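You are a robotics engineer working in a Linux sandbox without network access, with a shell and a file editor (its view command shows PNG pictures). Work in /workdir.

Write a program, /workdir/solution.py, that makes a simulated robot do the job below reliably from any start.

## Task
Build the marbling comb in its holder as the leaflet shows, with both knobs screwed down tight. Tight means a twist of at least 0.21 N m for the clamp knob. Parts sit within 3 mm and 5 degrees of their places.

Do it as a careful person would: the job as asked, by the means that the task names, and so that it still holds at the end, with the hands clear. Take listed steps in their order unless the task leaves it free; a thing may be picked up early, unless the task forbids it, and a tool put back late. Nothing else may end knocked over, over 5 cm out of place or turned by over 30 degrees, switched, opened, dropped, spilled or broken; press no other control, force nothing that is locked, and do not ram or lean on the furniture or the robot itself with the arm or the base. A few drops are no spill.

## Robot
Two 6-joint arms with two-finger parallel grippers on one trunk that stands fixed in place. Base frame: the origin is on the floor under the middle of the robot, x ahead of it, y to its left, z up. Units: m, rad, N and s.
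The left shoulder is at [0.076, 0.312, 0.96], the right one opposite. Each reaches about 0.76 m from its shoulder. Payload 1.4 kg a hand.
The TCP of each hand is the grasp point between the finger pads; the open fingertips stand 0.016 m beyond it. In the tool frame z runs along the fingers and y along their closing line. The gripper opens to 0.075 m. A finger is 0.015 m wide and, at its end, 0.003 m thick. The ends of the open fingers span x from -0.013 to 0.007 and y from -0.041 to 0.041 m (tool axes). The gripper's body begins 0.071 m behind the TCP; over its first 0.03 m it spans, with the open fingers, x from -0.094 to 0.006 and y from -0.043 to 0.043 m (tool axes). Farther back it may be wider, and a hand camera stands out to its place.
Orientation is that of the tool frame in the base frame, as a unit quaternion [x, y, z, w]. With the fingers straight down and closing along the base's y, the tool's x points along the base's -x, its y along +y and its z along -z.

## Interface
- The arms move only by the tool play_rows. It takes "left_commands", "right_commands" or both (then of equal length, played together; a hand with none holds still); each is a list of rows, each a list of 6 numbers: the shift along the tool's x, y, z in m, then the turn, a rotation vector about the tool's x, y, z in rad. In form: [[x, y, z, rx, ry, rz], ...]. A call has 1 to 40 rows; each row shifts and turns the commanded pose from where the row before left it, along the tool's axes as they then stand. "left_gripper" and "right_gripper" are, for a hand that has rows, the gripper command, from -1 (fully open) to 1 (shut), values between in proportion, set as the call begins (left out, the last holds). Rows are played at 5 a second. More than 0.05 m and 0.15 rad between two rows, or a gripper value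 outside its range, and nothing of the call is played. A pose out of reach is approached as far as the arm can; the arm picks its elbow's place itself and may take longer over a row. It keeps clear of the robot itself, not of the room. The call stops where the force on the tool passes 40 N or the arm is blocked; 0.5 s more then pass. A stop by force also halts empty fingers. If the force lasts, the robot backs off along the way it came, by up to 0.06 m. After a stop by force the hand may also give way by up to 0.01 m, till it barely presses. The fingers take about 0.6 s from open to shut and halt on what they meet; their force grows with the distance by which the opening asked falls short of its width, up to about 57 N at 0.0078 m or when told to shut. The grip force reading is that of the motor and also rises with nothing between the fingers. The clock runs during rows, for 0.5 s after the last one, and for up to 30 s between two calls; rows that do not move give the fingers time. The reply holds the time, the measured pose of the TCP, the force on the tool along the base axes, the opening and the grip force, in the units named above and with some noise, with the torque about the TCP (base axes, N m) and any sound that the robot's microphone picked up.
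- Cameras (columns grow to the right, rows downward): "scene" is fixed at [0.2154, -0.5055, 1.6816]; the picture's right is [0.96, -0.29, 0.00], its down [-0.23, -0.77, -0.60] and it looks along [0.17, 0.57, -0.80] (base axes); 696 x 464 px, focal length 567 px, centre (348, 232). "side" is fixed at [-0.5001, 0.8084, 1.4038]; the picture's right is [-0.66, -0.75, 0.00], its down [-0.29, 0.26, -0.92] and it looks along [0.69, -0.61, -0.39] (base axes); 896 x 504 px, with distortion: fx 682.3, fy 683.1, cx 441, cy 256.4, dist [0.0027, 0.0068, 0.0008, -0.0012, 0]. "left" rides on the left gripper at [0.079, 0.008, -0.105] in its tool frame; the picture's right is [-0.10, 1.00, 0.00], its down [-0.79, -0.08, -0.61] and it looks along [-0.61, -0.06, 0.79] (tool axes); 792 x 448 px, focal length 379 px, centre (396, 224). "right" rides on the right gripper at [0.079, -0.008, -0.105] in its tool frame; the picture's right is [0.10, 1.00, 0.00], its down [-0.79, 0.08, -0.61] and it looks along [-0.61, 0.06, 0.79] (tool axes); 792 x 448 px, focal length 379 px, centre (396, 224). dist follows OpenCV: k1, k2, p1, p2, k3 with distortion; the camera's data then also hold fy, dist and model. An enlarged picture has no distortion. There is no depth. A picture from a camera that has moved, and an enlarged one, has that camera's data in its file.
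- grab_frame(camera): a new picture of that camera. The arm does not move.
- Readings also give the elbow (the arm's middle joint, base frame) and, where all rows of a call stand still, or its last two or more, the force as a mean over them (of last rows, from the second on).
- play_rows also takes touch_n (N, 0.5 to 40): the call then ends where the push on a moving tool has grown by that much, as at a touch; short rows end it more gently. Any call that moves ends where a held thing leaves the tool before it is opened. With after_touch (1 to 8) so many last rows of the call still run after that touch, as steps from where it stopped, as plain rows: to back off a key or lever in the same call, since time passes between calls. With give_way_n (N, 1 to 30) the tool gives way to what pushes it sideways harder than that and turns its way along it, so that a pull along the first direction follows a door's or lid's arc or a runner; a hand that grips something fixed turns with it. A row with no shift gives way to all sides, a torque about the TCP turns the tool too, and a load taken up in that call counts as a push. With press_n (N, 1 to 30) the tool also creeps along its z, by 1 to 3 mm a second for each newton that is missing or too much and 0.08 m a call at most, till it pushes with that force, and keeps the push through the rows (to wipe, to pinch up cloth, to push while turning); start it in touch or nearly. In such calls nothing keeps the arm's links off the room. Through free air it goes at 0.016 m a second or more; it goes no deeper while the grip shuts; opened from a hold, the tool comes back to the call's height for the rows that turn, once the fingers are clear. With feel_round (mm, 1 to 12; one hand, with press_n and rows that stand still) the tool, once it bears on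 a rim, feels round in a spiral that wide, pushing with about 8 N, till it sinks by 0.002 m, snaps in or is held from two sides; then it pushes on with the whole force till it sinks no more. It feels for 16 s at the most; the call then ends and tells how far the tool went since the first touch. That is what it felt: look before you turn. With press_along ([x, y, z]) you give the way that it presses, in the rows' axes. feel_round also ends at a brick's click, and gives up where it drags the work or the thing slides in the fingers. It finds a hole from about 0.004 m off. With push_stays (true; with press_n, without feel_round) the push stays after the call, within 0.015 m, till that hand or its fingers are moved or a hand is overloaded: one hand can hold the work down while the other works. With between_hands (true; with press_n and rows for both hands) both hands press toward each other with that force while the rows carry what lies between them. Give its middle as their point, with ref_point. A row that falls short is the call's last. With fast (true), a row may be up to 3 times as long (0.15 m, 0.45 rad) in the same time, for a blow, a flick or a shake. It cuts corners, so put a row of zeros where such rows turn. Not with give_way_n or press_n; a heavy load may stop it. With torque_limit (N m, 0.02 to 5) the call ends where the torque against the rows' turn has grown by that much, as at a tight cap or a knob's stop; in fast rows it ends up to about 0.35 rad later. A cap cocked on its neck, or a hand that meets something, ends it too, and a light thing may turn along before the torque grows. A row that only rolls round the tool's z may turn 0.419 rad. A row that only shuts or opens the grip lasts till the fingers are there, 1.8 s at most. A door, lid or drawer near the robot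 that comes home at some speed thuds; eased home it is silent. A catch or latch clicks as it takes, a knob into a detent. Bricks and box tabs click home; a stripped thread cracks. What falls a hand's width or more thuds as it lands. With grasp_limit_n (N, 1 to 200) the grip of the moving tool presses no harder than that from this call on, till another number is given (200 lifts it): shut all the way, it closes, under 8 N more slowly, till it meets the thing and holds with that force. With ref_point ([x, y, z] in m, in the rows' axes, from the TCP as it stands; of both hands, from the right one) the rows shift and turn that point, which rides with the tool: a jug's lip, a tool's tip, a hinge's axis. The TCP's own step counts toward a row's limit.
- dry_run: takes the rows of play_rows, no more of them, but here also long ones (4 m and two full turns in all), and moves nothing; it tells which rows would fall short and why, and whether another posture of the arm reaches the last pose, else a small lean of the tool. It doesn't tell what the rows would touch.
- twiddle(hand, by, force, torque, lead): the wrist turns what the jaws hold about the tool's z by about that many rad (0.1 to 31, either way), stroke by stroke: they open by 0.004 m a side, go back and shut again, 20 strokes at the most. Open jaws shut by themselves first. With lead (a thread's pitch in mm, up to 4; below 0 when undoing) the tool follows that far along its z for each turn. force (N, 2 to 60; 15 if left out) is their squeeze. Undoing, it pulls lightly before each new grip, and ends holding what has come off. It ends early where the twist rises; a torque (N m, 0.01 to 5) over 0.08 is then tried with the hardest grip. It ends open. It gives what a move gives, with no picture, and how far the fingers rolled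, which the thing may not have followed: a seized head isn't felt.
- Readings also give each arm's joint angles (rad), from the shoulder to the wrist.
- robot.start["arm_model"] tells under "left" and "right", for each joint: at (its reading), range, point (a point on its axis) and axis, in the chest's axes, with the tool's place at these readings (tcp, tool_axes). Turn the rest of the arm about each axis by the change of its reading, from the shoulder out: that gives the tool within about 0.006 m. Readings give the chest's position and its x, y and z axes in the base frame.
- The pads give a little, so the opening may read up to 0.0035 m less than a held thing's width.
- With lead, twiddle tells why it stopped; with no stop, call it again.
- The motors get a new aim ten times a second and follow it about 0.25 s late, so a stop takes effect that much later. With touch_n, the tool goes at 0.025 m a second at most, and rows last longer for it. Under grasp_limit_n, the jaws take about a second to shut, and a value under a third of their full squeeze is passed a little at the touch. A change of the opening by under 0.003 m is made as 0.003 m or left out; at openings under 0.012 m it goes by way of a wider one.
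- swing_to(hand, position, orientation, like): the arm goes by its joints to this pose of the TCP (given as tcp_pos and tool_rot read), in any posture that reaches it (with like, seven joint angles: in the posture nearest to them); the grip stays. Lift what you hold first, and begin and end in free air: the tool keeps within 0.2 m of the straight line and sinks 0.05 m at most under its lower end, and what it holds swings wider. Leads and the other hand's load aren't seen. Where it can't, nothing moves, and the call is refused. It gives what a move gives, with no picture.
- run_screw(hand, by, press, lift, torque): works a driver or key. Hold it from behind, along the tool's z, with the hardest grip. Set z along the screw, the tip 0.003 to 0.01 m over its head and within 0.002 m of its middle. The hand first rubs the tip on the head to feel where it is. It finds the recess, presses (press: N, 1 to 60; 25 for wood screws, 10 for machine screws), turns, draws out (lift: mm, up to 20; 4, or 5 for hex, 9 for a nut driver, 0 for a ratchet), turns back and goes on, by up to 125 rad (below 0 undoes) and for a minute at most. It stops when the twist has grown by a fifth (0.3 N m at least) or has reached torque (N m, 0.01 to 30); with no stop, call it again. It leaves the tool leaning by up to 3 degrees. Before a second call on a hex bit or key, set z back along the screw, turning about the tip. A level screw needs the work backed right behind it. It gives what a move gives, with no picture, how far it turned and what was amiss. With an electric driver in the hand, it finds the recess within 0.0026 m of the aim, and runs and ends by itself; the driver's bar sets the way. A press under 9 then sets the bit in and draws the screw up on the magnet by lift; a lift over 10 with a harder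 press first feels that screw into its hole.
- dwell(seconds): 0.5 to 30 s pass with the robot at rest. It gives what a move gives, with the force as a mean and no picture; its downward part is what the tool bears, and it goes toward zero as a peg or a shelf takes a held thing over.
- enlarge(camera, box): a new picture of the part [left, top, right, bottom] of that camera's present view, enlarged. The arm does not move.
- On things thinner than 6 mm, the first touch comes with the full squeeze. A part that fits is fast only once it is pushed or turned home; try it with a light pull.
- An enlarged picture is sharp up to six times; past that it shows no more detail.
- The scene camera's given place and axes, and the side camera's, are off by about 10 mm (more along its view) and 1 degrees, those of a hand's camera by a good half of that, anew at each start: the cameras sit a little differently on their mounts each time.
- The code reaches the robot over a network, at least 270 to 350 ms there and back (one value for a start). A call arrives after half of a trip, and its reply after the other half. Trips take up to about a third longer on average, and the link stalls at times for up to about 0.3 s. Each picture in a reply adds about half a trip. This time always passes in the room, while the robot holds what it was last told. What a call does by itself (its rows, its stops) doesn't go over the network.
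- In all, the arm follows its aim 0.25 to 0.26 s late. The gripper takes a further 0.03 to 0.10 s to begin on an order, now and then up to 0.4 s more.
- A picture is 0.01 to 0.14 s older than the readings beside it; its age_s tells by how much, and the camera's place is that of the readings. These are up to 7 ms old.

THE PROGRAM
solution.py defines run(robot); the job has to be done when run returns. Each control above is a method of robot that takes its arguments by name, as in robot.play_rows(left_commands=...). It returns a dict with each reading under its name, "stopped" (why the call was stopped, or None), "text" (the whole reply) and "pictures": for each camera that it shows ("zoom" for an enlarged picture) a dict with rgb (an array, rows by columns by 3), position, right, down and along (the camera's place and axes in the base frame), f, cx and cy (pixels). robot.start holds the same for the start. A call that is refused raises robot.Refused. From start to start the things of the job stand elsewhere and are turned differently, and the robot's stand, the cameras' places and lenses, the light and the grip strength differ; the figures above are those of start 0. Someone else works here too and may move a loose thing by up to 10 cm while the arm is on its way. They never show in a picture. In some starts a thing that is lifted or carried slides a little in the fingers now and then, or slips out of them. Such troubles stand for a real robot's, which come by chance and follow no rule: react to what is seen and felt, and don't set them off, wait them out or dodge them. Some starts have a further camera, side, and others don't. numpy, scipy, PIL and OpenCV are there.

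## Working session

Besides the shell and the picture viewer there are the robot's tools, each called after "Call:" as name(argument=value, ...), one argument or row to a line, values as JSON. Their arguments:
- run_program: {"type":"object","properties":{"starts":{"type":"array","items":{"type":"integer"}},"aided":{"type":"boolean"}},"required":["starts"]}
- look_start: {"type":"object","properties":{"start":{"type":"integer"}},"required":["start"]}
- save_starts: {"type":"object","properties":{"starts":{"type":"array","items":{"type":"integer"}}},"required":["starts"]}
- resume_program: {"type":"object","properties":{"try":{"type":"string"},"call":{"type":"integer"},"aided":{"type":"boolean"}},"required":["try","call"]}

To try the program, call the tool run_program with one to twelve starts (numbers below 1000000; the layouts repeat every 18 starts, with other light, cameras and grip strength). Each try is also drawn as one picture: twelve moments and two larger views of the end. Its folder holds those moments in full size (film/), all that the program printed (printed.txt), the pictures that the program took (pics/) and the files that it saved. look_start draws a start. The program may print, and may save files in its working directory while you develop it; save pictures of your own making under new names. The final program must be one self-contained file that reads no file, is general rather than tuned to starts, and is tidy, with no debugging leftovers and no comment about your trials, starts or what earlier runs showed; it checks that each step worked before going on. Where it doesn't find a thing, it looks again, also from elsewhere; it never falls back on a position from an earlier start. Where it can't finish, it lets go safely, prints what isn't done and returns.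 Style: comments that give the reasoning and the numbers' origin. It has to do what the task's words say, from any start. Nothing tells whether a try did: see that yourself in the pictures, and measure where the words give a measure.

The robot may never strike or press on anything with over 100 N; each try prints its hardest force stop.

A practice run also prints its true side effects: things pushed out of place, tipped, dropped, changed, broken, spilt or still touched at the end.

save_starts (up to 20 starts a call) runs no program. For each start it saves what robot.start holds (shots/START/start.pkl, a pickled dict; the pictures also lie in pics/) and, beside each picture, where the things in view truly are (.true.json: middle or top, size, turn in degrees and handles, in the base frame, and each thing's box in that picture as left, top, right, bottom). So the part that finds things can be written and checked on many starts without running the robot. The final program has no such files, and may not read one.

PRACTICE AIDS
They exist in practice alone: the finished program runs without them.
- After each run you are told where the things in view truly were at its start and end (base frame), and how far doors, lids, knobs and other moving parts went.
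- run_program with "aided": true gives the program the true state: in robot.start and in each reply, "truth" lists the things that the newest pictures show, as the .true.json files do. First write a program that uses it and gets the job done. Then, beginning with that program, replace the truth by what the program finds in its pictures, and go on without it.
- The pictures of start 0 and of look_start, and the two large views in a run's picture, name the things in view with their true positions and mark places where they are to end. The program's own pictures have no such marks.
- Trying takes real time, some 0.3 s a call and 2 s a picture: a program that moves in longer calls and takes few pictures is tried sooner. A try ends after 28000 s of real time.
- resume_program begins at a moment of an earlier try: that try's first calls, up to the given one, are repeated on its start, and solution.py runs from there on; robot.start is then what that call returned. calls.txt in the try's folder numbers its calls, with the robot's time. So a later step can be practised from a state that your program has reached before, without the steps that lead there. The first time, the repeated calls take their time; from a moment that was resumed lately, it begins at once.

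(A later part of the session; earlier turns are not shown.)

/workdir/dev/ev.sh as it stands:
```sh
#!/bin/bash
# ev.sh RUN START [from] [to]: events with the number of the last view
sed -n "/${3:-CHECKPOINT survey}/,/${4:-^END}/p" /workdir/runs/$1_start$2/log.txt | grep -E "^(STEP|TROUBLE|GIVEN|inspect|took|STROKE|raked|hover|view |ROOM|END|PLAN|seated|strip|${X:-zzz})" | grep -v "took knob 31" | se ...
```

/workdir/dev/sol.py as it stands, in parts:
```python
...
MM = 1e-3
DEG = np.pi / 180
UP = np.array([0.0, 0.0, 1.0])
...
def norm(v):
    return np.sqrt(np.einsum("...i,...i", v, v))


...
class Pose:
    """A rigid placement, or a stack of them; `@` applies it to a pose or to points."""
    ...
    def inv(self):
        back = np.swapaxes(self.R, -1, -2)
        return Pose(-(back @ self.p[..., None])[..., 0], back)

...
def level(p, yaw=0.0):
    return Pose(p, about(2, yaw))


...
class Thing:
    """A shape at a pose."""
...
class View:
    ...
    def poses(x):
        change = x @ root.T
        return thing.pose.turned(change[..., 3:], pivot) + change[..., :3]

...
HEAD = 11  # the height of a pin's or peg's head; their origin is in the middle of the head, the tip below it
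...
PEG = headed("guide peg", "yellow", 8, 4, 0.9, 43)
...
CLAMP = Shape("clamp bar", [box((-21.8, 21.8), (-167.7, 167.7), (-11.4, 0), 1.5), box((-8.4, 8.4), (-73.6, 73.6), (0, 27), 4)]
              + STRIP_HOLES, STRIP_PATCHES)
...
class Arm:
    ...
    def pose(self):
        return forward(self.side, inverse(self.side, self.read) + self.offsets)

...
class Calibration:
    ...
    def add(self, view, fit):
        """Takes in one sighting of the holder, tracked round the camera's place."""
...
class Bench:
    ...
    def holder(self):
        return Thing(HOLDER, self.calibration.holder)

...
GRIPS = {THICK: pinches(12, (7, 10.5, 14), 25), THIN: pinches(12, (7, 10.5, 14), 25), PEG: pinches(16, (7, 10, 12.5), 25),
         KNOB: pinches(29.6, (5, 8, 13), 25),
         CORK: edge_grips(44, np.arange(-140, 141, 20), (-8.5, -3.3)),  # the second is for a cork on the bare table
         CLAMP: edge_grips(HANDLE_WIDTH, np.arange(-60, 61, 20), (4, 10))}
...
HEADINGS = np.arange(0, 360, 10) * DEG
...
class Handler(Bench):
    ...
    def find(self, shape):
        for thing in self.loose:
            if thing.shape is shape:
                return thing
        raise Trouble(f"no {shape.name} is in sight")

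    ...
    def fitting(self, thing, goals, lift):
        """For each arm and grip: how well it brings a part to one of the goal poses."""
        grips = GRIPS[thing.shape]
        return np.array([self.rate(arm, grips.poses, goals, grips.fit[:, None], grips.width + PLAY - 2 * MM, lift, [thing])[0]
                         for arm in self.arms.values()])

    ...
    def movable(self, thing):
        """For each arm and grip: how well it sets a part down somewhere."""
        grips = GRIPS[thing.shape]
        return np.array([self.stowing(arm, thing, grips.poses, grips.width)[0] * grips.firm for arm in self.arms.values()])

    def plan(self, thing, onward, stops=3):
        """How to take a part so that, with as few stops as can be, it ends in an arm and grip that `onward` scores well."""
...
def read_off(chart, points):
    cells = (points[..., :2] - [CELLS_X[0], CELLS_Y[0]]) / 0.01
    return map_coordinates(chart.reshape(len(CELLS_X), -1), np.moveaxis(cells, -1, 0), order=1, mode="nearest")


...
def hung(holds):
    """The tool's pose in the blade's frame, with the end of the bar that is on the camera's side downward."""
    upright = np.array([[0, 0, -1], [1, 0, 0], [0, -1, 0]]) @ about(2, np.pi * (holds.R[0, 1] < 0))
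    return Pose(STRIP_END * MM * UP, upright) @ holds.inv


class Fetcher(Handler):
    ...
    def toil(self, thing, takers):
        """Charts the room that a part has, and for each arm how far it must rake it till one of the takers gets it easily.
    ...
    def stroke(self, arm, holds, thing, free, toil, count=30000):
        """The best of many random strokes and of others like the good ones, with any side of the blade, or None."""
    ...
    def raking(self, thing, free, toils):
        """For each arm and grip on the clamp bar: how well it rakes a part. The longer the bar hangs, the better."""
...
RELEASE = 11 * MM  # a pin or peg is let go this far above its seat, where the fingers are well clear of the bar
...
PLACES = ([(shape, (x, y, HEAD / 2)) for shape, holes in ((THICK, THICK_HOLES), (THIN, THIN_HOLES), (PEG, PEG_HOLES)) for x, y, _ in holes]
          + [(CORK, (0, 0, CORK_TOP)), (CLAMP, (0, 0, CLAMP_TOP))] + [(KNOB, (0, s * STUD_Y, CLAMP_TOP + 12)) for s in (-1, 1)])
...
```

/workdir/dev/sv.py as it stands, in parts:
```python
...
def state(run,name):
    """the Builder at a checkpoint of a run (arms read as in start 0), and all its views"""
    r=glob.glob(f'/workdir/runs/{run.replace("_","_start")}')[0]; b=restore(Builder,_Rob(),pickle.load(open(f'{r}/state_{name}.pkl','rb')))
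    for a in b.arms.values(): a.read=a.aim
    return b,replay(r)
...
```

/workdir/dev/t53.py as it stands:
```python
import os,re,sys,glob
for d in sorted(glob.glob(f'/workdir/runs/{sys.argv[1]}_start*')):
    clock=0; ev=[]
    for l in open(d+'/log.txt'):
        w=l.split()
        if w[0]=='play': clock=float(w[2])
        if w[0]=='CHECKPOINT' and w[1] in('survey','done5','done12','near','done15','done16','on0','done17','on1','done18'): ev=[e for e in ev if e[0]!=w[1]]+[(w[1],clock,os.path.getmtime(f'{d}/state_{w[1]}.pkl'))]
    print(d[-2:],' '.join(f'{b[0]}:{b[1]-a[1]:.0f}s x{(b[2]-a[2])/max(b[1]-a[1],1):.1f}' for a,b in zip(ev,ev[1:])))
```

```bash
cd /workdir; X="toil|fetch|plan|rake|strip" W=170 dev/ev.sh 028 176 "STEP 13" "STEP 14" | head -70
```

```text
: STEP 13 guide peg 768.4 125
132: inspect guide peg 0.99 284 0.67 [ 0.2 -0.7 0.8 -0.6 0.3 0.4] at [ 77.7 -64.7 8.5] 0.0
132: toil [0.7 0.4]
133: inspect clamp bar 0.87 313 0.92 [-1.7 2. 2.2 0.3 -0.2 0.1] at [-219.3 31.6 23.6] 0.0
133: PLAN clamp bar right 0.18 [ -0. -59.7024 19.5885] [122. 122. 11.] None
134: hover 0.77 55 [0.2 0.2 0.7] [ 0.1 -0.6 0. ]
134: took clamp bar 18.0 17.6
134: STROKE right 0.038 [ 69. -13. 7.] [ 2. -76. 0.] 70 0.035 to [ 65. -97.]
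134: raked [6.7 1.6 2.2]
135: inspect guide peg 0.96 305 0.77 [ 5.1 -12. -1.1 -1. -1. 7.1] at [ 73.1 -101.3 7.4] 0.033725378358971055
135: STROKE right 0.025 [ 60. -46. 7.] [ 8. -64. 0.] 4 0.035 to [ 75. -141.]
135: raked [ 0.4 2.4 -0.5]
136: inspect guide peg 0.95 247 0.84 [20.5 17.2 0.3 0.5 1.1 12.8] at [ 95.5 -114.4 7.8] 0.03491359174570231
136: STROKE right 0.06 [ 67. -75. 8.] [ 20. -112. 0.] 28 0.035 to [ 105. -211.]
136: raked [-3.1 3.9 -0.4]
137: inspect guide peg 0.98 292 0.79 [ 5.1 -18.2 0.1 -0.6 0.3 5.3] at [ 107. -205.3 7.9] 0.04930224377407544
137: STROKE right 0.002 [ 64. -175. 9.] [ 20. -27. 0.] 47 0.035 to [ 108. -218.]
137: raked [-4.6 5.1 0.2]
138: inspect guide peg 0.98 286 0.75 [ 2.2 2.5 1.3 0. -0.4 5.5] at [ 109.9 -212.5 9.3] 0.028223337002784465
139: inspect guide peg 0.98 325 0.59 [-2.6 -0. -0.6 0.1 0.4 -0.2] at [ 107.3 -212.4 8.6] 0.0
139: toil [0.56 0.26]
140: inspect clamp bar 0.87 315 0.64 [ 3. 6.1 -0.7 0.1 -0.4 0.6] at [-190.5 -9.6 23.3] 0.0
140: TROUBLE a clamp bar is out of reach insert:2213/fetch_for:2095/fetch:2047/rake:2013/fetch:2050
141: seated guide peg 0.42 101 0.02 [ 0.7 -0. 2.6 -0.8 0.8 -0. ]
151: strip cork strip [np.float64(0.56), np.float64(0.45), np.float64(0.47), np.float64(0.45)]
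151: strip clamp bar [np.float64(0.58), np.float64(0.4), np.float64(0.39), np.float64(0.39)]
152: inspect guide peg 0.98 320 0.59 [ 2.2 1.4 1.3 -1.5 0. -1.2] at [ 107.4 -211.7 9. ] 0.0
152: toil [0.56 0.26]
153: inspect clamp bar 0.9 376 0.94 [-0.3 -0.7 1. -0. 1.1 -0.2] at [-191.7 -9.4 23.2] 0.0
153: TROUBLE a clamp bar is out of reach insert:2213/fetch_for:2095/fetch:2047/rake:2013/fetch:2050
154: seated guide peg 0.43 103 0.03 [-1. -0.7 5.2 -0.1 -0.5 -0. ]
164: strip cork strip [np.float64(0.58), np.float64(0.46), np.float64(0.45), np.float64(0.42)]
164: strip clamp bar [np.float64(0.58), np.float64(0.42), np.float64(0.4), np.float64(0.41)]
165: inspect guide peg 0.94 300 0.67 [-0.2 -0.5 2.8 -0.5 -0. -1.5] at [ 107.5 -211.2 8.9] 0.0
165: toil [0.59 0.29]
166: inspect clamp bar 0.89 321 0.91 [-1.4 0.8 2. 0.2 -0.1 -0.1] at [-191.6 -8.7 23.4] 0.0
166: TROUBLE a clamp bar is out of reach insert:2213/fetch_for:2095/fetch:2047/rake:2013/fetch:2050
167: seated guide peg 0.44 110 0.01 [ 0.6 2.5 11.6 -1.1 -1.1 -0. ]
177: strip cork strip [np.float64(0.52), np.float64(0.47), np.float64(0.42), np.float64(0.44)]
177: strip clamp bar [np.float64(0.51), np.float64(0.41), np.float64(0.41), np.float64(0.38)]
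178: inspect guide peg 0.96 300 0.59 [ 0. -1.6 2.9 -0.9 -0. -1.4] at [ 107.5 -212.3 9. ] 0.0
178: toil [0.56 0.26]
179: inspect clamp bar 0.9 338 0.93 [-0.7 -1.1 0.4 -0.1 -0.4 -0.2] at [-190.7 -10. 23.2] 0.0
179: TROUBLE a clamp bar is out of reach insert:2213/fetch_for:2095/fetch:2047/rake:2013/fetch:2050
180: seated guide peg 0.42 99 0.02 [ 1. 0.4 2.3 -0.5 2.1 -0. ]
190: strip cork strip [np.float64(0.55), np.float64(0.47), np.float64(0.46), np.float64(0.44)]
190: strip clamp bar [np.float64(0.59), np.float64(0.46), np.float64(0.46), np.float64(0.39)]
191: inspect guide peg 0.93 310 0.66 [ 2.2 -0.1 2.9 -0.6 0.1 -0.9] at [ 107.4 -212.4 9.5] 0.0
191: toil [0.59 0.29]
192: inspect clamp bar 0.91 345 0.94 [-0.7 0.5 0.6 0.2 0.1 0.1] at [-191.3 -9.8 23.1] 0.0
192: TROUBLE a clamp bar is out of reach insert:2213/fetch_for:2095/fetch:2047/rake:2013/fetch:2050
193: seated guide peg 0.49 120 0.02 [-0.3 0.4 10.4 -1.2 0.3 0. ]
203: strip cork strip [np.float64(0.57), np.float64(0.44), np.float64(0.41), np.float64(0.45)]
203: strip clamp bar [np.float64(0.57), np.float64(0.44), np.float64(0.42), np.float64(0.4)]
204: inspect guide peg 0.94 311 0.61 [ 5.5 -0.6 1.3 -0. 0. 11. ] at [ 107.4 -211.7 8.8] 0.0
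204: toil [0.6 0.3]
205: inspect clamp bar 0.9 364 0.86 [-0.4 -0.2 1.5 0. -0. 0.1] at [-191.2 -9.1 23.3] 0.0
205: TROUBLE a clamp bar is out of reach insert:2213/fetch_for:2095/fetch:2047/rake:2013/fetch:2050
205: GIVEN UP 13
215: strip cork strip [np.float64(0.54), np.float64(0.49), np.float64(0.37), np.float64(0.36)]
215: strip clamp bar [np.float64(0.58), np.float64(0.42), np.float64(0.41), np.float64(0.43)]
215: STEP 14 guide peg 1463.5 358
```

```bash
cd /workdir; cat dev/t61.py; sed -n 1,60p dev/sv.py; cat src/50_handling.py
```

```text
from dry import *
sol.print=lambda *a:0
shape={'p':PEG,'k':KNOB}[sys.argv[2]]; x,y,yaw=map(float,sys.argv[3:6])
def hook(b,st):
    H=b.holder.pose; t=min((t for t in b.loose if t.shape is shape),key=lambda t:-(H.inv@t.pose.p)[0])
    foot=(H.inv@b.leaflet.pose.p)/MM; print('leaflet',foot.round(),'holder',H.p.round(3))
    t.pose=Pose(np.r_[(H@(np.array([foot[0]-x,y,0])*MM))[:2],t.pose.p[2]],about(2,yaw*DEG-t.pose.yaw)@t.pose.R)
dry(int(sys.argv[1]),13 if shape is PEG else 15,15 if shape is PEG else 16,True,hook)
from common import *
import sys,time
from sol import *
def mkview(rgb,pose,f=379.3,cx=396,cy=224,white=None):
    return View(dict(rgb=rgb,f=f,cx=cx,cy=cy,right=[1,0,0],down=[0,1,0],along=[0,0,1],position=[0,0,0]),pose,white)
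def survey(s):
    d=pickle.load(open(glob.glob(f'/workdir/runs/00[89]_start{s}/survey.pkl')[0],'rb')); V=[]
    for r in d['views']:
        v=mkview(r['rgb'],Pose(r['p'],r['R'])); v.covered=np.unpackbits(r['covered']).reshape(448,792)>0; v.side=r['side']; V.append(v)
    return level(d['x'][:3],d['x'][3]),V
def top(V,z,x0=0.25,x1=0.85,y0=-0.55,y1=0.55,res=0.002):
    xs=np.arange(x1,x0,-res); ys=np.arange(y1,y0,-res); X=grid(xs,ys,[z]); C=[]; W=[]
    for v in V:
        uv=v.project(X); ok=v.shows(uv); c=v.sample('rgb',uv)/v.white*190; d=X-v.pose.p
        C.append(c); W.append(ok*(np.abs(d[:,2])/norm(d))**8/norm(d)**2)
    C=np.array(C); W=np.array(W); W=(W/(W.max(0)+1e-12))**6
    return np.clip((C*W[...,None]).sum(0)/(W.sum(0)[:,None]+1e-9),0,255).astype(np.uint8).reshape(len(xs),len(ys),3)
def dots(v,things,scale=1,others=(),im=None):
    im=cv2.resize(np.clip((v.rgb/65025.)**.75*255,0,255).astype(np.uint8),None,fx=scale,fy=scale,interpolation=cv2.INTER_CUBIC) if im is None else im
    for t in things:
        P,T=outline(v,t,others)
        for uv in v.project(t.pose@P): cv2.circle(im,tuple(int(round(x)) for x in ((uv+0.5)*scale-0.5)*8),5,(0,255,0),-1,cv2.LINE_AA,3)
    return im
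def crop(v,things,X,w,size=(390,300)):
    k=size[0]/(v.f*w/norm(X-v.pose.p)); c=v.project(X); M=np.array([[k,0,size[0]/2-k*c[0]],[0,k,size[1]/2-k*c[1]]])
    im=cv2.warpAffine(np.clip((v.rgb/65025.)**.7*255,0,255).astype(np.uint8),M,size,flags=cv2.INTER_CUBIC)
    for t in things:
        P,T=outline(v,t)
        for uv in v.project(t.pose@P): cv2.circle(im,tuple(int(round(x)) for x in (M@np.r_[uv,1])*8),6,(0,255,0),-1,cv2.LINE_AA,3)
    return im
def zooms(path):
    d=pickle.load(open(path,'rb')); V=[]
    for r in d['views']:
        v=mkview(r['rgb'],Pose(r['p'],r['R']),r['f'],*(r['c']+.5),white=r['white']); h,w=r['rgb'].shape[:2]; v.covered=np.unpackbits(r['covered'])[:h*w].reshape(h,w)>0; v.side=r['side']; V.append(v)
    return level(d['x'][:3],d['x'][3]),V
def shapefit(views,make,x0,sig,pose,spread,reaches=(10,6,4,3,3),others=(),free=0.0006):
    """make(x)->solids ; joint fit of shape, pose and a small per-view image shift"""
    x=np.array(x0,float); n=len(x); sig=np.array(sig,float); spread=np.array(spread,float); y=np.zeros(6); sh=np.zeros((len(views),2))
    def P(y): return pose.turned(y[3:],pose.p)+y[:3]
    for reach in reaches:
        th=Thing(Shape('',make(x)),P(y)); rows=[]
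        for k,v in enumerate(views):
            eye=th.pose.inv@v.pose.p; sl=max(1,v.f/379/2.5)
            def pts(x): return [np.concatenate(c) for c in zip(*[e for s in make(x) for e in s.edges(eye)])]
            p,t=pts(x); W=th.pose@p; seen=v.shows(v.project(W),3)&~th.hides(v.pose.p,W,-0.3*MM)
            for o in others: seen&=~o.hides(v.pose.p,W)
            if seen.sum()<10: continue
            c0=v.centre.copy(); v.centre=c0+sh[k]
            nrm,pl,st=find_edges(v,W[seen],t[seen]@th.pose.R.T,reach*sl); f0=(v.project(W[seen])*nrm).sum(1); J=np.zeros((seen.sum(),n+6+2*len(views)))
            for i in range(n):
                for e in (1e-4,-1e-4):
                    q=pts(x+e*np.eye(n)[i])[0]
                    if len(q)==len(p): J[:,i]=((v.project(th.pose@q[seen])*nrm).sum(1)-f0)/e; break
            for i in range(6): J[:,n+i]=((v.project(P(y+1e-6*np.eye(6)[i])@p[seen])*nrm).sum(1)-f0)/1e-6
            J[:,n+6+2*k:n+8+2*k]=nrm; v.centre=c0
            rows.append((J/sl,(pl-f0[:,None])/sl,st))
        J,G,S=map(np.concatenate,zip(*rows)); d=np.zeros(J.shape[1])
        s=np.r_[sig,spread,np.repeat([free*v.f/norm(v.pose.p-pose.p) for v in views],2)]; cur=np.r_[x-x0,y,sh.ravel()]
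        for it in range(1,8):
            w_=max(.8,reach*.6**it); g=G-(J@d)[:,None]; W=np.minimum(S/12,1)/(1+(g/w_)**2)**2; pk=np.arange(len(g)),W.argmax(1)


# ---------------------------------------------------------------- taking and setting down
# A grip is a part's pose in the tool frame. The camera rides under a hand that reaches out, so few
# grips suit both the place where a part lies and the one where it belongs: the planner tries them all,
# and has the part set down and taken anew if none does.

Grips = collections.namedtuple("Grips", "poses width firm fit")  # firm, fit: worth for carrying and for fitting, 0 to 1
Plan = collections.namedtuple("Plan", "score arm grip width tool stop")  # stop: the tool's pose for setting down, if need be


def pinches(width, depths, steepest):
    """Grips across a round part, its origin at given depths along the fingers, at all tilts from its axis."""
    tilt, depth = grid(np.r_[np.arange(-177.5, 25, 7.5), np.arange(25, 75, 2.5), np.arange(75, 180, 7.5)], depths).T
    poses = Pose(np.outer(depth * MM, UP), np.swapaxes(hand_turn(0, tilt * DEG), -1, -2))
    firm = 1 - 0.03 * (depth - depths[0])
    fit = np.where((tilt >= steepest) & (tilt < 75), firm - 0.6 * ((tilt - 45) * DEG) ** 2, 0)  # at 45 degrees the camera sees most
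    return Grips(poses, np.full(len(tilt), width * MM), firm, fit)


def edge_grips(width, offsets, heights):
    """Grips from above across a strip, at places along it, with the fingers' leading corner at given heights."""
    along, heading, tilt, z = grid(offsets, (-90, 90), np.arange(-10, 41, 10), heights).T
    R, corner = hand_turn(heading * DEG, tilt * DEG), np.outer(np.clip(tilt / 20, -1, 1), [6, 0, 0]) + 15.3 * UP
    poses = Pose((np.c_[0 * z, along, z] - (R @ corner[..., None])[..., 0]) * MM, R).inv
    firm = 1 - 0.3 * (along / offsets[-1]) ** 2 - 0.3 * (tilt * DEG) ** 2 - 0.04 * (z - heights[0])
    return Grips(poses, np.full(len(z), width * MM), firm, firm)


def face_grips(underside, top, across):
    """Grips on a strip from its near side, with a level hand and one finger above the other."""
    along, heading, roll = grid((-30, 0, 30), np.arange(-50, 51, 10), (-90, 90)).T
    R = hand_turn(heading * DEG, 90 * DEG) @ about(2, roll * DEG)
    poses = Pose((np.outer(along, [0, 1, 0]) + [across, 0, (underside + top) / 2]) * MM, R).inv
    fit = 1 - 0.1 * (along / 30) ** 2 - 0.3 * (heading * DEG) ** 2
    return Grips(poses, np.full(len(fit), (top - underside) * MM), fit, fit)


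GRIPS = {THICK: pinches(12, (7, 10.5, 14), 25), THIN: pinches(12, (7, 10.5, 14), 25), PEG: pinches(16, (7, 10, 12.5), 25),
         KNOB: pinches(29.6, (5, 8, 13), 25),
         CORK: edge_grips(44, np.arange(-140, 141, 20), (-8.5, -3.3)),  # the second is for a cork on the bare table
         CLAMP: edge_grips(HANDLE_WIDTH, np.arange(-60, 61, 20), (4, 10))}
FACE_GRIPS = {CORK: face_grips(-CORK_THICKNESS, 0, -6), CLAMP: face_grips(-CLAMP_THICKNESS, HANDLE_HEIGHT, -2)}
SQUEEZE = {THICK: 20, THIN: 20, PEG: 25, KNOB: 25, CORK: 25, CLAMP: 50}  # N
PLAY = 10 * MM  # the fingers open this much wider than a part
HOVER = 25 * MM * UP
HANDS_APART = 65 * MM  # along a strip that both hands hold
HEADINGS = np.arange(0, 360, 10) * DEG


def standing(thing):
    return thing.pose.R[2, 2] > 0.9


def on_head(thing):
    return thing.pose.R[2, 2] < -0.9


def stances(thing):
    """Poses that the closing fingers make a part take, with their closing line level, and how little each turns it."""
    p, axis = thing.pose.p, thing.pose.R[:, 2]
    if thing.shape in THICKNESS:  # within 5 degrees, the pads right it
        return thing.pose @ Pose(R=about(1, np.array([0, -4]) * DEG)), np.array([1, 0.8])
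    if standing(thing) or on_head(thing):
        flip = Pose(R=about(1, np.pi * on_head(thing)))
        if thing.shape is not KNOB:
            return level(p, HEADINGS) @ flip, np.ones(len(HEADINGS))
        flat, skew = grid(np.arange(8) * np.pi / 4, np.array([-12, 0, 12]) * DEG).T
        return level(p, thing.pose.yaw + flat + skew) @ flip, 1 - 3 * skew ** 2
    spin, skew = grid((0, np.pi), np.arange(-24, 25, 8) * DEG).T
    return Pose(p, about(2, bearing(axis) + skew) @ about(1, np.arccos(axis[2])) @ about(2, spin)), 1 - 2.5 * skew ** 2


def in_own_axes(pose, spread):
    """A spread (three shifts in mm, three turns in degrees) along a pose's own axes."""
    return np.kron(np.eye(2), pose.R) * np.maximum(spread, 0.01) * np.repeat([MM, DEG], 3)


def best_of(views, thing, guesses, spread, others, by_colour=True):
    """The best fit of a part from several guesses at its pose, with a spread along level axes.

    A knob fits well at any turn, so all are tried for it.
    """
    fits = []
    for guess in guesses:
        fits.append(locate(views, thing.at(guess), in_own_axes(level(guess.p, guess.yaw), spread), others, by_colour=by_colour, tries=4))
        if fits[-1].share > 0.88 and thing.shape is not KNOB:
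            break
    return max(fits, key=lambda fit: fit.score)


class Handler(Bench):
    """Takes parts up and sets them down."""

    def find(self, shape):
        for thing in self.loose:
            if thing.shape is shape:
                return thing
        raise Trouble(f"no {shape.name} is in sight")

    def nearest(self, thing):
        return min(self.arms.values(), key=lambda arm: norm(thing.pose.p - arm.base))

    # ------------------------------------------------------------ planning; scores run from 0 (impossible) to 1

    def reach(self, arm, poses, lift):
        """How well an arm reaches tool poses, and `lift` above them."""
        leeway = np.minimum(arm.leeway(poses), arm.leeway(poses + lift * UP))
        return np.clip(leeway / 0.25, 0, 1) * (1 - 0.08 * arm.joints(poses)[..., 4] ** 2)

    def room(self, arm, poses, openings, lift, without=()):
        """How much room a hand has to come down to tool poses from `lift` above."""
        score = np.ones(len(poses.p))
        for height in sorted({0, lift / 3, lift}):
            good = score > 0
            if good.any():
                gaps = self.clearance(arm, poses[good] + height * UP, openings[good], without)
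                score[good] = np.clip((gaps - MM) / (3.5 * MM), 0, score[good])
        return score

    def rate(self, arm, grips, poses, worth, openings, lift, without=()):
        """For each grip on a part that may be at any of the poses: the best score, times `worth`, and its tool pose."""
        tools = poses[None] @ grips.inv[:, None]
        bound, rows = self.reach(arm, tools, lift) * worth, np.arange(len(grips.p))
        score, choice = np.zeros(len(rows)), np.zeros(len(rows), int)
        for column in np.argsort(-bound).T:  # room is slow to reckon, so only where it can matter
            due = np.flatnonzero(bound[rows, column] > score + 0.02)
            if len(due):
                found = bound[due, column[due]] * self.room(arm, tools[due, column[due]], openings[due], lift, without)
                better = due[found > score[due]]
                score[better], choice[better] = found[found > score[due]], column[better]
        return score, tools[rows, choice]

    def stops(self, thing):
        """Where a part can be set down to be taken anew: for each place, the poses that are alike to the fingers."""
        others = self.things([thing])
        if thing.shape in THICKNESS:  # on its own half of the rack, or on the table in front of that
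            own = 38 if thing.shape is CORK else -38
            spots = np.r_[grid([own], np.arange(-48, 49, 16), [RACK_HEIGHT]), grid((-95, -125), (-50, 0, 50), [0])] * MM
            poses = self.find(RACK).pose @ level(spots[:, None] + THICKNESS[thing.shape] * UP, np.array([0, np.pi]))
            poses = poses[(self.holder.pose.inv @ poses.p[:, 0])[:, 0] > TABLE_FRONT + 0.04]
            points, others = poses[:, 0] @ thing.shape.skin[::3], [other for other in others if other.shape is not RACK]
            return poses[np.min([other.distance(points).min(-1) for other in others], 0) > 5 * MM]
        spots = self.holder.pose @ grid(np.arange(TABLE_FRONT + 0.05, 0.01, 0.015), np.arange(-0.45, 0.46, 0.015), [0.008 - BAR_HEIGHT])
        free, chosen = np.min([other.distance(spots) for other in others], 0).clip(0, 0.055), []
        free -= 0.03 * np.min([norm(spots - arm.base) for arm in self.arms.values()], 0)
        while len(chosen) < 14 and free.max() > 0.008:
            chosen.append(spots[free.argmax()] * [1, 1, 0] + self.table * UP)
            free[norm(spots - spots[free.argmax()]) < 0.07] = 0
        if thing.shape is KNOB:  # raised on an empty block, it can be taken by a flatter hand
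            chosen += [block.pose @ (-40 * MM * np.sign(block.pose.R[0, 1]) * np.eye(3)[1]) for block in self.loose if block.shape is BLOCK]
        rests = ON_EDGE if thing.shape is KNOB and on_head(thing) else LYING[thing.shape]  # no hand turns it over in one go
        rests = [poses[worth == 1] for poses, worth in (stances(thing.at(rest)) for rest in rests)]
        poses = Pose([rest.p + at for at in chosen for rest in rests], [rest.R for _ in chosen for rest in rests])
        points = poses[:, 0] @ thing.shape.skin[::10] + 0.011 * UP
        return poses[np.min([other.distance(points).min(-1) for other in others], 0) > 0.01]

    def fitting(self, thing, goals, lift):
        """For each arm and grip: how well it brings a part to one of the goal poses."""
        grips = GRIPS[thing.shape]
        return np.array([self.rate(arm, grips.poses, goals, grips.fit[:, None], grips.width + PLAY - 2 * MM, lift, [thing])[0]
                         for arm in self.arms.values()])

    def stowing(self, arm, thing, holds, widths):
        """For each grip: how well the arm sets a part down with it, not far from where it is, and the tool's pose for that."""
        places = self.stops(thing)
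        places = Pose(places.p.reshape(-1, 3), places.R.reshape(-1, 3, 3))
        if not len(places.p):
            return np.zeros(len(widths)), None
        if thing.shape in THICKNESS:
            worth = 1 - 3 * norm(places.p - self.find(RACK).pose.p)
        else:
            worth = 1 / (1 + norm(places.p - thing.pose.p))
        return self.rate(arm, holds, places, worth, widths + PLAY, 0.04, [thing])

    def movable(self, thing):
        """For each arm and grip: how well it sets a part down somewhere."""
        grips = GRIPS[thing.shape]
        return np.array([self.stowing(arm, thing, grips.poses, grips.width)[0] * grips.firm for arm in self.arms.values()])

    def plan(self, thing, onward, stops=3):
        """How to take a part so that, with as few stops as can be, it ends in an arm and grip that `onward` scores well."""
        grips, arms = GRIPS[thing.shape], list(self.arms.values())
        openings, (poses, worth) = grips.width + PLAY, stances(thing)
        best, via, table = None, None, None
        for count in range(stops + 1):
            takes = [self.rate(arm, grips.poses, poses, worth * value[:, None], openings, 0.04, [thing]) for arm, value in zip(arms, onward)]
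            scores = np.array([score for score, _ in takes])
            a, g = np.unravel_index(scores.argmax(), scores.shape)
            if scores[a, g] > (1.25 * best.score if best else 0):
                best = Plan(scores[a, g], arms[a], grips.poses[g], grips.width[g], takes[a][1][g], via and via[a][g])
            if count == stops or best and best.score > 0.4:
                return best
            if table is None:  # how well each arm, with each grip, sets the part down at each stop or takes it there
                places = self.stops(thing)
                if not len(places.p):
                    return best
                tools = places[None] @ grips.poses.inv[:, None, None]
                table = np.array([self.reach(arm, tools, 0.04) for arm in arms])
                table[table < 0.3] = 0
                for arm, score in zip(arms, table):
                    due = np.nonzero(score)
                    score[due] *= self.room(arm, tools[due], openings[due[0]], 0, [thing])
            there = (table * onward[..., None, None]).max((0, 1, 3)) * (1 - 0.2 * norm(places.p[:, 0] - thing.pose.p))
            both = (np.sqrt(table) * there[:, None]).reshape(onward.shape + (-1,))
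            onward = both.max(-1) * grips.firm
            via = [tools[(np.arange(len(choice)),) + np.unravel_index(choice, table.shape[2:])] for choice in both.argmax(-1)]

    # ------------------------------------------------------------ doing

    def view_of(self, arm, thing, near=None, opening=0.0, strayed=0.0, shun=None):
        """Goes and takes a picture of a part from close by, and of the table as far round it as it may have `strayed`."""
        shape, strip = thing.shape, thing.shape in THICKNESS
        points = thing.pose @ (shape.skin[::len(shape.skin) // 30] if strip else shape.patches[0][1])
        if strayed:
            points = np.r_[points, thing.pose.p + ring(0.6 * strayed / MM, 0)]
        self.go(arm, self.viewpoint(arm, points, opening, near, shun, [thing]), None if arm.load else opening, hold=2)
        return arm.look(thing.pose @ (-0.01 * UP), 0.42 if strip else 0.13 + 2 * strayed)

    def identify(self, view, thing, strayed, others, by_colour=True):
        """The best fit of a loose part in a view, up to `strayed` from where it was."""
        shape, pose, slip = thing.shape, thing.pose, 2 if by_colour else 0.4 * GIRTH[thing.shape] / MM

        def moved(x):
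            return thing.pose.turned(x[..., 2:] * UP, thing.pose.p) + x * [1, 1, 0]

        def likeness(x):  # what is known to be another part of its kind does not count
            twins = sum(norm(moved(x).p - other.pose.p) < 0.02 for other in others if other.shape is shape)
            return colour_match(view, moved(x), shape.patches) - norm(x[:, :2]) - twins

        if strayed:
            pose = moved(anneal(likeness, [strayed, strayed, np.pi])[0])
        if shape in THICKNESS:
            guesses = sorted(strip_rests(thing, self.table), key=lambda rest: norm((rest.minus(pose) * [1, 1, 1, 0.03, 0.03, 0])))
            guesses, spread = guesses + [pose], [3, 4, 1.5, 0.4, 1.5, 0.7]
        elif standing(thing) and shape is not KNOB:
            guesses, spread = [pose], [2, 2, 0.7, 1.5, 1.5, 0]
        else:  # from afar a head is found more surely than the way that its shaft points; a knob may lean on the holder's foot
            axis, tilt = pose.R[:, 2], 3 if shape is KNOB else 2
            rests = [level((0, 0, 0), bearing(axis)) @ rest for rest in LYING[shape] + UPSET[shape]]
            rests.sort(key=lambda rest: -rest.R[:, 2] @ axis)
            guesses, spread = [rest + (pose.p - rests[0].p) for rest in rests], [slip, slip, 0.7, tilt, tilt, 9]
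        best = best_of([view], thing, guesses[:2], spread, others, by_colour)
        if best.share < 0.88 and guesses[2:]:
            best = max(best, best_of([view], thing, guesses[2:], spread, others, by_colour), key=lambda fit: fit.score)
        colour = colour_match(view, best.pose, shape.patches[:1], unseen=0.6)
        note("inspect", shape.name, round(best.share, 2), best.count, round(colour, 2), (best.pose.minus(thing.pose) / UNITS).round(1), "at", (self.holder.pose.inv @ best.pose.p / MM + 71 * UP).round(1), strayed)  # DEV
        keep(view, thing.at(best.pose))  # DEV
        return best._replace(share=best.share - 0.19 * (colour < 0.15 or best.count < 40))

    def inspect(self, arm, thing, near=None, opening=0.0, strayed=0.0):
        """Finds a loose part anew. One that lies alone is sought farther round if need be, and then from elsewhere."""
        alone, eye = thing.shape is KNOB or thing.shape in LYING and not standing(thing), None
        for wider in (0, 0.07)[:1 + alone]:
            view = self.view_of(arm, thing, None if wider else near, opening, strayed + wider, eye)
            others, eye = self.things([thing]) + ([arm.held()] if arm.load else []), view.pose.p
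            fits = [self.identify(view, thing, strayed + wider, others)]
            if alone and fits[0].share < 0.88:  # gloss and shadow shift the colours, so this goes by the edges in the end
                fits.append(self.identify(view, thing, strayed + wider + 0.03, others, by_colour=False))
            best = max(fits, key=lambda fit: fit.share)
            if best.share > 0.66:
                sunk = self.table - MM - (best.pose @ thing.shape.skin)[:, 2].min()  # by the joints' play; it would rule out all grips
                thing.pose = best.pose + max(sunk, 0) * UP
                return
        self.misses.append(thing)
        raise Trouble(f"a {thing.shape.name} is not where it was")

    def descend(self, arm, pose, point=0.01 * UP, within=0.9 * MM, up=UP):
        """Comes straight down to a tool pose that is under the hand, and settles a point of the tool there."""
        def gap():
            return arm.pose @ point - pose @ point

        arm.settle(pose + gap() @ up * up, point, (2 * MM, 5 * MM), 2)
        for _ in range(3):  # the joints' friction can pass for a touch
            if not arm.line(arm.aim_for(pose + 2 * MM * up), pace=0.3, hold=2, touch_n=12):
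                break
        if norm(gap()) < 8 * MM:
            arm.settle(pose, point, (within, 0.9 * MM), 5)
        if norm(gap()) > within + 3 * MM:
            raise Trouble(f"something is in the way of the {arm.side} hand")

    def grasp(self, arm, shape, width, squeeze):
        arm.play([], 0.0, hold=3, grasp_limit_n=squeeze)
        note("took", shape.name, round(width / MM, 1), round(arm.opening / MM, 1))  # DEV
        if abs(arm.opening - width + 1.2 * MM) > min(3 * MM, width / 2):  # the pads give a little
            arm.play([], max(width, arm.opening) + PLAY, hold=3)
            raise Trouble(f"the {arm.side} fingers missed a {shape.name}")
        arm.width = arm.opening

    def hover(self, arm, thing, tool, opening, above):
        """Brings the open fingers right over a part, by sight. Returns the tool's pose for taking it.

        The joints' play leaves a hand up to 4 mm to one side, and a knob that one finger meets first tips over.
        """
        self.go(arm, tool + above, opening, hold=2)
        for _ in range(4):
            point = tool @ (0.01 * UP)
            view = arm.look(point, 0.15)
            fit = locate([view], thing, [1.5 * MM, 1.5 * MM, MM] + [0.5 * DEG] * 3, self.things([thing]), point, by_colour=False, tries=2)
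            shift = fit.pose @ (thing.pose.inv @ point) - point
            note("hover", round(fit.share, 2), fit.count, (shift / MM).round(1), (tool.R.T @ (arm.pose.p - tool.p - shift - above) / MM).round(1))  # DEV
            keep(view, thing.at(fit.pose))  # DEV
            if fit.share < 0.7:
                if colour_match(view, thing.pose, thing.shape.patches[:1], unseen=0.6) < 0.08:
                    raise Trouble(f"a {thing.shape.name} has been moved")
                break
            thing.pose, tool = thing.pose + shift, tool + shift
            if abs((arm.pose.p - tool.p - above) @ tool.R[:, 1]) < (1.2 if thing.shape is KNOB else 2.2) * MM:
                break
            arm.line(arm.aim_for(tool + above), hold=2)
        return tool

    def take(self, thing, plan):
        arm, above = plan.arm, 0.035 * thing.pose.R[:, 2] if thing.shape is CLAMP else HOVER  # along its tall handle
        self.descend(arm, self.hover(arm, thing, plan.tool, plan.width + PLAY, above), up=unit(above))
        try:
            self.grasp(arm, thing.shape, plan.width, SQUEEZE[thing.shape])
        except Trouble:
            self.misses.append(thing)
            raise
        self.loose.remove(thing)
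        arm.load = thing.at(plan.grip)
        arm.rise(0.04, pace=0.3)
        arm.check_load()

    def let_go(self, arm, rise=0.03):
        """Opens the fingers and draws them away. Returns the part, where the hand left it."""
        thing, height = arm.held(), arm.pose.p[2] + rise + HANDLE_HEIGHT * MM * (arm.load.shape is CLAMP)
        arm.play([], arm.width + PLAY, hold=3)
        arm.load = None
        arm.rise(height - arm.pose.p[2], pace=0.4, hold=1)
        return thing

    def set_down(self, arm, tool):
        rest = tool @ arm.load.pose
        self.go(arm, tool + HOVER, hold=1)
        with contextlib.suppress(Trouble):  # a part that has slid in the fingers touches down early
            self.descend(arm, tool + 3 * MM * UP, within=1.5 * MM)
        arm.line(arm.command(arm.pose + -4.5 * MM * UP), hold=2)  # with no strain left that would make the hand jump
        arm.check_load()
        self.loose.append(self.let_go(arm).at(rest))
        return self.loose[-1]

    def put_away(self, arm):
        """Sets down whatever a hand holds, and returns it."""
        thing = arm.held()
        if thing.shape in THICKNESS and abs(arm.load.pose.R[1, 2]) > 0.7:  # a hand that holds it by its faces can't get low enough
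            grips, taker = GRIPS[thing.shape], self.other(arm)
            apart = SIDE[taker.side] * (grips.poses.inv.p[:, 1] - arm.load.pose.inv.p[1]) > HANDS_APART
            arm = self.hand_over(arm, grips, (self.stowing(taker, thing, grips.poses, grips.width)[0] + 0.01) * grips.firm * apart)
        score, tools = self.stowing(arm, thing, arm.load.pose[None], np.array([arm.width]))
        return self.set_down(arm, tools[0] if score[0] else self.lowering(arm))

    def lowering(self, arm):
        """Where no usual rest is in reach: a tool pose with the held part just over the table, as flat as can be."""
        x, y, heading, tilt, roll = RANDOM.uniform([TABLE_FRONT + 0.07, -0.42, -2, -0.7, -1.6], [0, 0.42, 2, 1.3, 1.6], (20000, 5)).T
        skin = arm.load.shape.skin[::len(arm.load.shape.skin) // 30]
        parts = Pose(self.holder.pose @ np.c_[x, y, 0 * x], hand_turn(heading, tilt) @ about(2, roll) @ arm.load.pose.R)
        heights = (parts @ skin)[..., 2]
        parts = (parts + np.outer(self.table + 2 * MM - heights.min(1), UP))[np.argsort(np.ptp(heights, axis=1))]
        parts = parts[self.reach(arm, parts @ arm.load.pose.inv, 0.03) > 0.3]
        parts = parts[np.min([thing.distance(parts @ skin).min(-1) for thing in self.things()], 0) > 0.015]
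        tools = parts @ arm.load.pose.inv
        tools = tools[self.room(arm, tools, np.full(len(tools.p), arm.width + PLAY), 0.03) > 0.5]
        if not len(tools.p):
            raise Trouble(f"the {arm.side} hand finds no place for a {arm.load.shape.name}")
        return tools[0]

    def meeting(self, giver, holds, grip):
        """A pose in the air where a strip that one hand `holds` can be taken by the other with a grip, or None."""
        taker = self.other(giver)
        x, y, z, yaw = RANDOM.uniform([0.3, -0.25, 0.9, -0.8], [0.55, 0.25, 1.03, 0.8], (6000, 4)).T
        places, back = level(np.c_[x, y, z], yaw), Pose(-0.05 * UP)
        leeway = np.min([arm.leeway(places @ own.inv @ step) for arm, own in ((giver, holds), (taker, grip)) for step in (Pose(), back)], 0)
        best = np.argsort(0.1 * np.abs(yaw) + 0.3 * np.abs(y) - 0.5 * x - np.minimum(leeway, 0.25))[:800]
        best = best[leeway[best] > 0.05]
        for (arm, own), step in itertools.product(((giver, holds), (taker, grip)), (Pose(), back)):
            best = best[self.clearance(arm, places[best] @ own.inv @ step, 0.07) > 0.025]
        note("meeting", *([places.p[best[0]], round(yaw[best[0]] / DEG), leeway[best[0]].round(2)] if len(best) else []))  # DEV
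        return places[best[0]] if len(best) else None

    def hand_over(self, giver, grips, scores):
        """Passes a strip to the other hand, which takes it with the best of the grips that it can. Returns that arm."""
        taker, strip, back = self.other(giver), giver.load, Pose(-0.05 * UP)
        for best in np.argsort(-scores)[:min(20, np.count_nonzero(scores))]:
            grip, width = grips.poses[best], grips.width[best]
            place = self.meeting(giver, strip.pose, grip)
            if place is not None:
                break
        else:
            raise Trouble("the hands find no place to meet")
        note("face", grip.inv.p / MM, round(bearing(grip.inv.R[:, 2]) / DEG), grip.inv.R[2, 1].round(), scores[best].round(2))  # DEV
        self.go(giver, place @ strip.pose.inv, pace=0.7, hold=2)
        giver.check_load()
        tool = giver.held().pose @ grip.inv
        self.at_work.add(taker)
        self.go(taker, tool @ back, width + 0.028, hold=1)
        taker.line(taker.aim_for(tool), pace=0.4, hold=2)
        taker.settle(tool, within=(1.5 * MM, 1.5 * MM), tries=2)
        try:
            if norm(taker.pose.p - tool.p) > 5 * MM:
                raise Trouble(f"the {taker.side} hand does not get to the {strip.shape.name}")
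            self.grasp(taker, strip.shape, width, SQUEEZE[CLAMP])
        except Trouble:
            taker.line(taker.aim @ back, pace=0.3)
            self.park(taker)
            raise
        taker.load, giver.load = strip.at(grip), None
        giver.play([], giver.width + 0.016, hold=3)
        giver.line(giver.aim @ back, pace=0.5)
        self.park(giver)
        return taker
```

```bash
cd /workdir; X="toil" W=170 dev/ev.sh 028 158 "STEP 13" "STEP 14" | head -40; cd dev; python t53.py 028 2>&1 | tail -20
```

```text
: STEP 13 guide peg 684.2 105
118: inspect guide peg 0.99 263 0.71 [ 0.4 1.1 0.2 0.7 -0.4 -1.7] at [ 78.7 -63.2 7.5] 0.0
118: toil [0.73 0.43]
119: inspect clamp bar 0.87 336 0.94 [-0.9 -0.4 2.2 0.5 -0.2 -0.4] at [-218.4 30.5 23.3] 0.0
119: PLAN clamp bar right 0.19 [ 0. 60.2976 19.5885] [ 122. -122. -11.] None
120: hover 0.91 86 [-0.2 0.5 1.4] [ 2.2 -0.4 0.6]
120: took clamp bar 18.0 17.7
120: STROKE right 0.026 [70. 1. 6.] [ 2. -74. 0.] 67 0.035 to [ 70. -83.]
120: raked [-1.3 -0.3 -2.8]
121: inspect guide peg 0.97 269 0.66 [ 15.4 -10.3 1.3 -0.1 0. -15.5] at [ 87. -88.7 8.8] 0.030453404330719254
121: STROKE right 0.038 [ 70. -36. 7.] [ -3. -64. 0.] 62 0.035 to [ 73. -115.]
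121: raked [ 1.3 0.8 -0.5]
122: inspect guide peg 0.97 307 0.76 [13.3 -6.6 -1.3 -0.4 0.3 29.6] at [ 89.4 -115.2 7.5] 0.03243118244175303
122: STROKE right 0.038 [ 60. -63. 6.] [ 27. -116. 0.] 28 0.035 to [ 103. -206.]
122: raked [ 0.3 0.9 -0.1]
123: inspect guide peg 0.97 202 0.26 [-35.4 10.9 0.4 -0.1 -0.4 -37.8] at [ 64.7 -171.1 8. ] 0.04785423606340537
123: STROKE right 0.026 [ 72. -112. 6.] [ -5. -90. 0.] 63 0.09 to [ 48. -203.]
123: raked [ 0.9 -0.2 -0.5]
124: inspect guide peg 0.99 289 0.62 [ -5. -3.6 -0.4 0.4 0.8 -52.1] at [ 46.8 -198.3 7.5] 0.0339595207023861
124: STROKE right 0.009 [ 70. -165. 8.] [-17. -31. 0.] -44 0.09 to [ 33. -219.]
124: raked [-3.4 -1. -2.1]
125: inspect guide peg 0.94 253 0.66 [ 9.5 -18.9 -0.1 -0.1 -0.9 31.3] at [ 45.2 -233. 7.8] 0.03128286557047258
125: STROKE right 0.031 [ 90. -266. 7.] [-52. 49. 0.] -36 0.09 to [ 26. -218.]
125: raked [0.2 0.1 1.1]
126: inspect guide peg 0.99 323 0.62 [-3.9 -0.7 -0.1 -0.3 0.7 28.9] at [ 27. -222.5 7.8] 0.031069782318434342
127: inspect guide peg 0.94 248 0.71 [ 0.5 1.2 0.4 0.7 -0.7 0.4] at [ 27.5 -221.3 8.3] 0.0
127: PLAN guide peg right 0.2 [ 8.4449 -0. 9.216 ] [ 0. 138. 0.] [ 0.5412 -0.4417 0.7561]
128: hover 0.9 212 [-0.2 0.9 0.7] [-1.3 -2.4 -0.7]
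129: hover 0.92 219 [-0.1 0.1 -0.8] [-3.1 -1.4 -1.7]
129: took guide peg 16.0 15.0
130: inspect guide peg 0.95 198 0.63 [ 0.5 -0.5 1.3 -89.9 -151.2 27. ] at [ -87.5 -375.5 8.8] 0.0
130: PLAN guide peg right 0.86 [-8.6603 -0. 5. ] [ -0. -120. -0.] None
131: hover 0.94 283 [-0.3 -0.1 0.3] [ 1.4 0.8 -2.2]
131: took guide peg 16.0 15.0
140: seated guide peg 0.99 120 0.34 [ 0.1 0.3 0. 0. -0.1 -0. ]
140: STEP 14 guide peg 1074.4 207
44 done5:383s x3.2 done12:350s x3.3 near:238s x3.2 done15:106s x5.3 done16:123s x4.4 on0:50s x6.0 done17:336s x12.0 on1:51s x4.4 done18:300s x10.8
45 done5:315s x3.3 done12:325s x3.4 near:271s x3.3 done15:97s x4.4 done16:256s x4.1 on0:48s x4.3 done17:440s x11.6 on1:44s x4.2 done18:444s x9.4
46 done5:292s x3.4 done12:365s x3.6 near:274s x3.4 done15:102s x4.4 done16:111s x5.0 on0:51s x8.7 done17:308s x10.3 on1:59s x4.0 done18:375s x10.1
47 done5:307s x3.3 done12:322s x3.6 near:316s x3.2 done15:102s x4.3 done16:104s x6.6 on0:48s x5.8 done17:389s x11.1 on1:39s x4.5 done18:440s x13.1
50 done5:313s x3.8 done12:365s x3.8 near:456s x3.5 done15:109s x6.0 done16:158s x9.0 on0:50s x5.0 done17:401s x11.4 on1:44s x5.1 done18:351s x11.1
51 done5:513s x3.5 done12:484s x3.2 near:271s x3.2 done15:116s x4.9 done16:250s x4.1 on0:66s x8.4 done17:365s x13.2 on1:49s x7.1 done18:398s x13.6
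52 done5:307s x3.7 done12:299s x3.6 near:420s x3.3 done15:99s x4.6 done16:109s x5.8 on0:91s x7.3 done17:399s x11.9 on1:51s x4.7 done18:310s x11.3
54 done5:393s x3.6 done12:472s x3.6 near:345s x3.3 done15:109s x6.1 done16:114s x6.1 on0:46s x5.2 done17:416s x12.5 on1:55s x4.6 done18:445s x12.0
56 done5:342s x3.6 done12:1141s x3.6 near:200s x3.4 done15:305s x3.8 done16:227s x5.2 on0:34s x6.0 done17:384s x14.3 on1:115s x5.0
58 done5:286s x3.4 done12:328s x3.6 near:674s x3.9 done15:101s x5.6 done16:103s x5.9 on0:89s x6.3 done17:386s x12.1 on1:47s x4.9 done18:418s x10.9
59 done5:272s x3.4 done12:321s x3.6 near:100s x3.5 done15:116s x4.2 done16:120s x6.1 on0:50s x5.6 done17:377s x10.5 on1:75s x7.2 done18:378s x10.6
76 done5:336s x3.4 done12:361s x3.4 near:1480s x3.1 done15:116s x5.5 done16:99s x5.2 on0:229s x9.8 done17:482s x11.1
```

```bash
cd /workdir/dev; sed -n '/^def state/,/^def /p' sv.py; cat > t80.py <<'E'
from sv import *
import sol
b,V=state('028_176','near')
H=b.holder.pose
for t in b.loose+[b.leaflet]: print(t.shape.name,(H.inv@t.pose.p/MM).round(),round(t.pose.yaw/DEG))
pegs=[t for t in b.loose if t.shape is PEG]; thing=min(pegs,key=lambda t:t.pose.p[1])
place=Thing(PEG,H@Pose(np.array(PLACES[13][1])*MM))
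goals=level(place.pose.p+RELEASE*UP,HEADINGS); length=norm(PEG.tip)-HEAD/2*MM
t0=time.time()
onward=b.fitting(thing,goals,length-5*MM); print('onward',onward.max(1))
free,toils=b.toil(thing,[arm for arm,s in zip(b.arms.values(),onward) if s.any()])
clamp=b.find(CLAMP); mv=b.movable(clamp); print('movable',mv.max(1),(mv>0).sum(1))
r=b.raking(thing,free,toils); print('raking',r.max(1),(r>0).sum(1),time.time()-t0)
print('plan',b.plan(clamp,r)); print('plan movable',b.plan(clamp,mv) and b.plan(clamp,mv).score)
arm=b.arms['right']; g=GRIPS[CLAMP]
seen=set()
for k in np.flatnonzero(mv[1]):
    tool=hung(g.poses[k]); kind=round(tool.p[2]/0.02),round(tool.R[2,2],1)
    if kind in seen or tool.p[2]<0.16: continue
    seen.add(kind); s=b.stroke(arm,g.poses[k],thing,free,toils[arm],9000); print(kind,s and (round(s.score,4),(H.inv@s.end/MM).round()))
xs=np.arange(40,131,10); ys=np.arange(-170,-300,-10)
for y in ys: print(y,[round(float(read_off(toils[arm],(H@np.array([x,y,-67])*1.0)[None]*0+ (H@(np.array([x,y,-67])*MM))[None])[0]),2) for x in xs])
E
V=1 python t80.py 2>&1 | tail -50
```

```text
def state(run,name):
    """the Builder at a checkpoint of a run (arms read as in start 0), and all its views"""
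    r=glob.glob(f'/workdir/runs/{run.replace("_","_start")}')[0]; b=restore(Builder,_Rob(),pickle.load(open(f'{r}/state_{name}.pkl','rb')))
    for a in b.arms.values(): a.read=a.aim
    return b,replay(r)
def plain(run,picks,n=3,scale=.55):
pin block [-135. -281.  -46.] 91
guide peg [-22. 244. -65.] 120
guide peg [ 107. -212.  -62.] -91
knob [   2. -255.  -59.] 0
clamp bar [-194.   48.  -47.] 2
knob [  2. 375. -59.] 0
leaflet [111.   0. -66.] 2
onward [0.     0.9812]
movable [0.8285 0.8649] [124 168]
toil [0.62 0.32]
raking [0.     0.0196] [ 0 40] 18.686512231826782
plan None
plan movable 0.851552037679492
(11, np.float64(-0.2)) (np.float64(0.0008), array([ 126., -234.,  -62.]))
(11, np.float64(0.0)) (np.float64(0.0027), array([ 123., -237.,  -62.]))
(11, np.float64(0.2)) (np.float64(0.0024), array([ 124., -235.,  -62.]))
(11, np.float64(0.3)) (np.float64(0.0012), array([ 111., -227.,  -62.]))
(11, np.float64(0.5)) None
(11, np.float64(0.6)) None
(10, np.float64(-0.2)) (np.float64(0.0028), array([ 124., -234.,  -62.]))
(10, np.float64(0.0)) (np.float64(0.0028), array([ 121., -236.,  -62.]))
(10, np.float64(0.2)) (np.float64(0.0025), array([ 125., -234.,  -62.]))
(10, np.float64(0.3)) (np.float64(0.0033), array([ 122., -236.,  -62.]))
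(10, np.float64(0.5)) None
(10, np.float64(0.6)) None
(9, np.float64(-0.2)) None
(9, np.float64(0.0)) (np.float64(0.0028), array([ 120., -236.,  -62.]))
(9, np.float64(0.2)) (np.float64(0.0026), array([ 122., -235.,  -62.]))
(9, np.float64(0.3)) (np.float64(0.0027), array([ 122., -236.,  -62.]))
(9, np.float64(0.5)) None
(9, np.float64(0.6)) None
(8, np.float64(-0.2)) (np.float64(0.0033), array([ 120., -237.,  -62.]))
(8, np.float64(0.0)) (np.float64(0.0027), array([ 127., -234.,  -62.]))
(8, np.float64(0.2)) (np.float64(0.0028), array([ 124., -236.,  -62.]))
(8, np.float64(0.3)) None
(8, np.float64(0.5)) None
(8, np.float64(0.6)) None
-170 [0.36, 0.36, 0.35, 0.35, 0.35, 0.39, 0.42, 0.43, 0.46, 0.45]
-180 [0.34, 0.34, 0.34, 0.34, 0.34, 0.37, 0.41, 0.4, 0.43, 0.42]
-190 [0.32, 0.32, 0.33, 0.33, 0.33, 0.35, 0.38, 0.37, 0.4, 0.39]
-200 [0.3, 0.31, 0.31, 0.32, 0.31, 0.33, 0.35, 0.34, 0.36, 0.36]
-210 [0.29, 0.3, 0.3, 0.3, 0.3, 0.31, 0.32, 0.32, 0.33, 0.34]
-220 [0.28, 0.29, 0.29, 0.29, 0.29, 0.3, 0.31, 0.31, 0.32, 0.33]
-230 [0.28, 0.28, 0.28, 0.28, 0.28, 0.29, 0.3, 0.3, 0.31, 0.32]
-240 [0.27, 0.27, 0.27, 0.27, 0.27, 0.28, 0.29, 0.29, 0.3, 0.31]
-250 [0.26, 0.25, 0.25, 0.26, 0.26, 0.27, 0.28, 0.29, 0.3, 0.31]
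-260 [0.24, 0.24, 0.24, 0.25, 0.26, 0.27, 0.27, 0.28, 0.29, 0.3]
-270 [0.23, 0.23, 0.24, 0.24, 0.25, 0.26, 0.27, 0.28, 0.29, 0.3]
-280 [0.21, 0.22, 0.23, 0.24, 0.25, 0.26, 0.26, 0.27, 0.28, 0.29]
-290 [0.21, 0.22, 0.22, 0.23, 0.24, 0.25, 0.26, 0.27, 0.28, 0.29]
```

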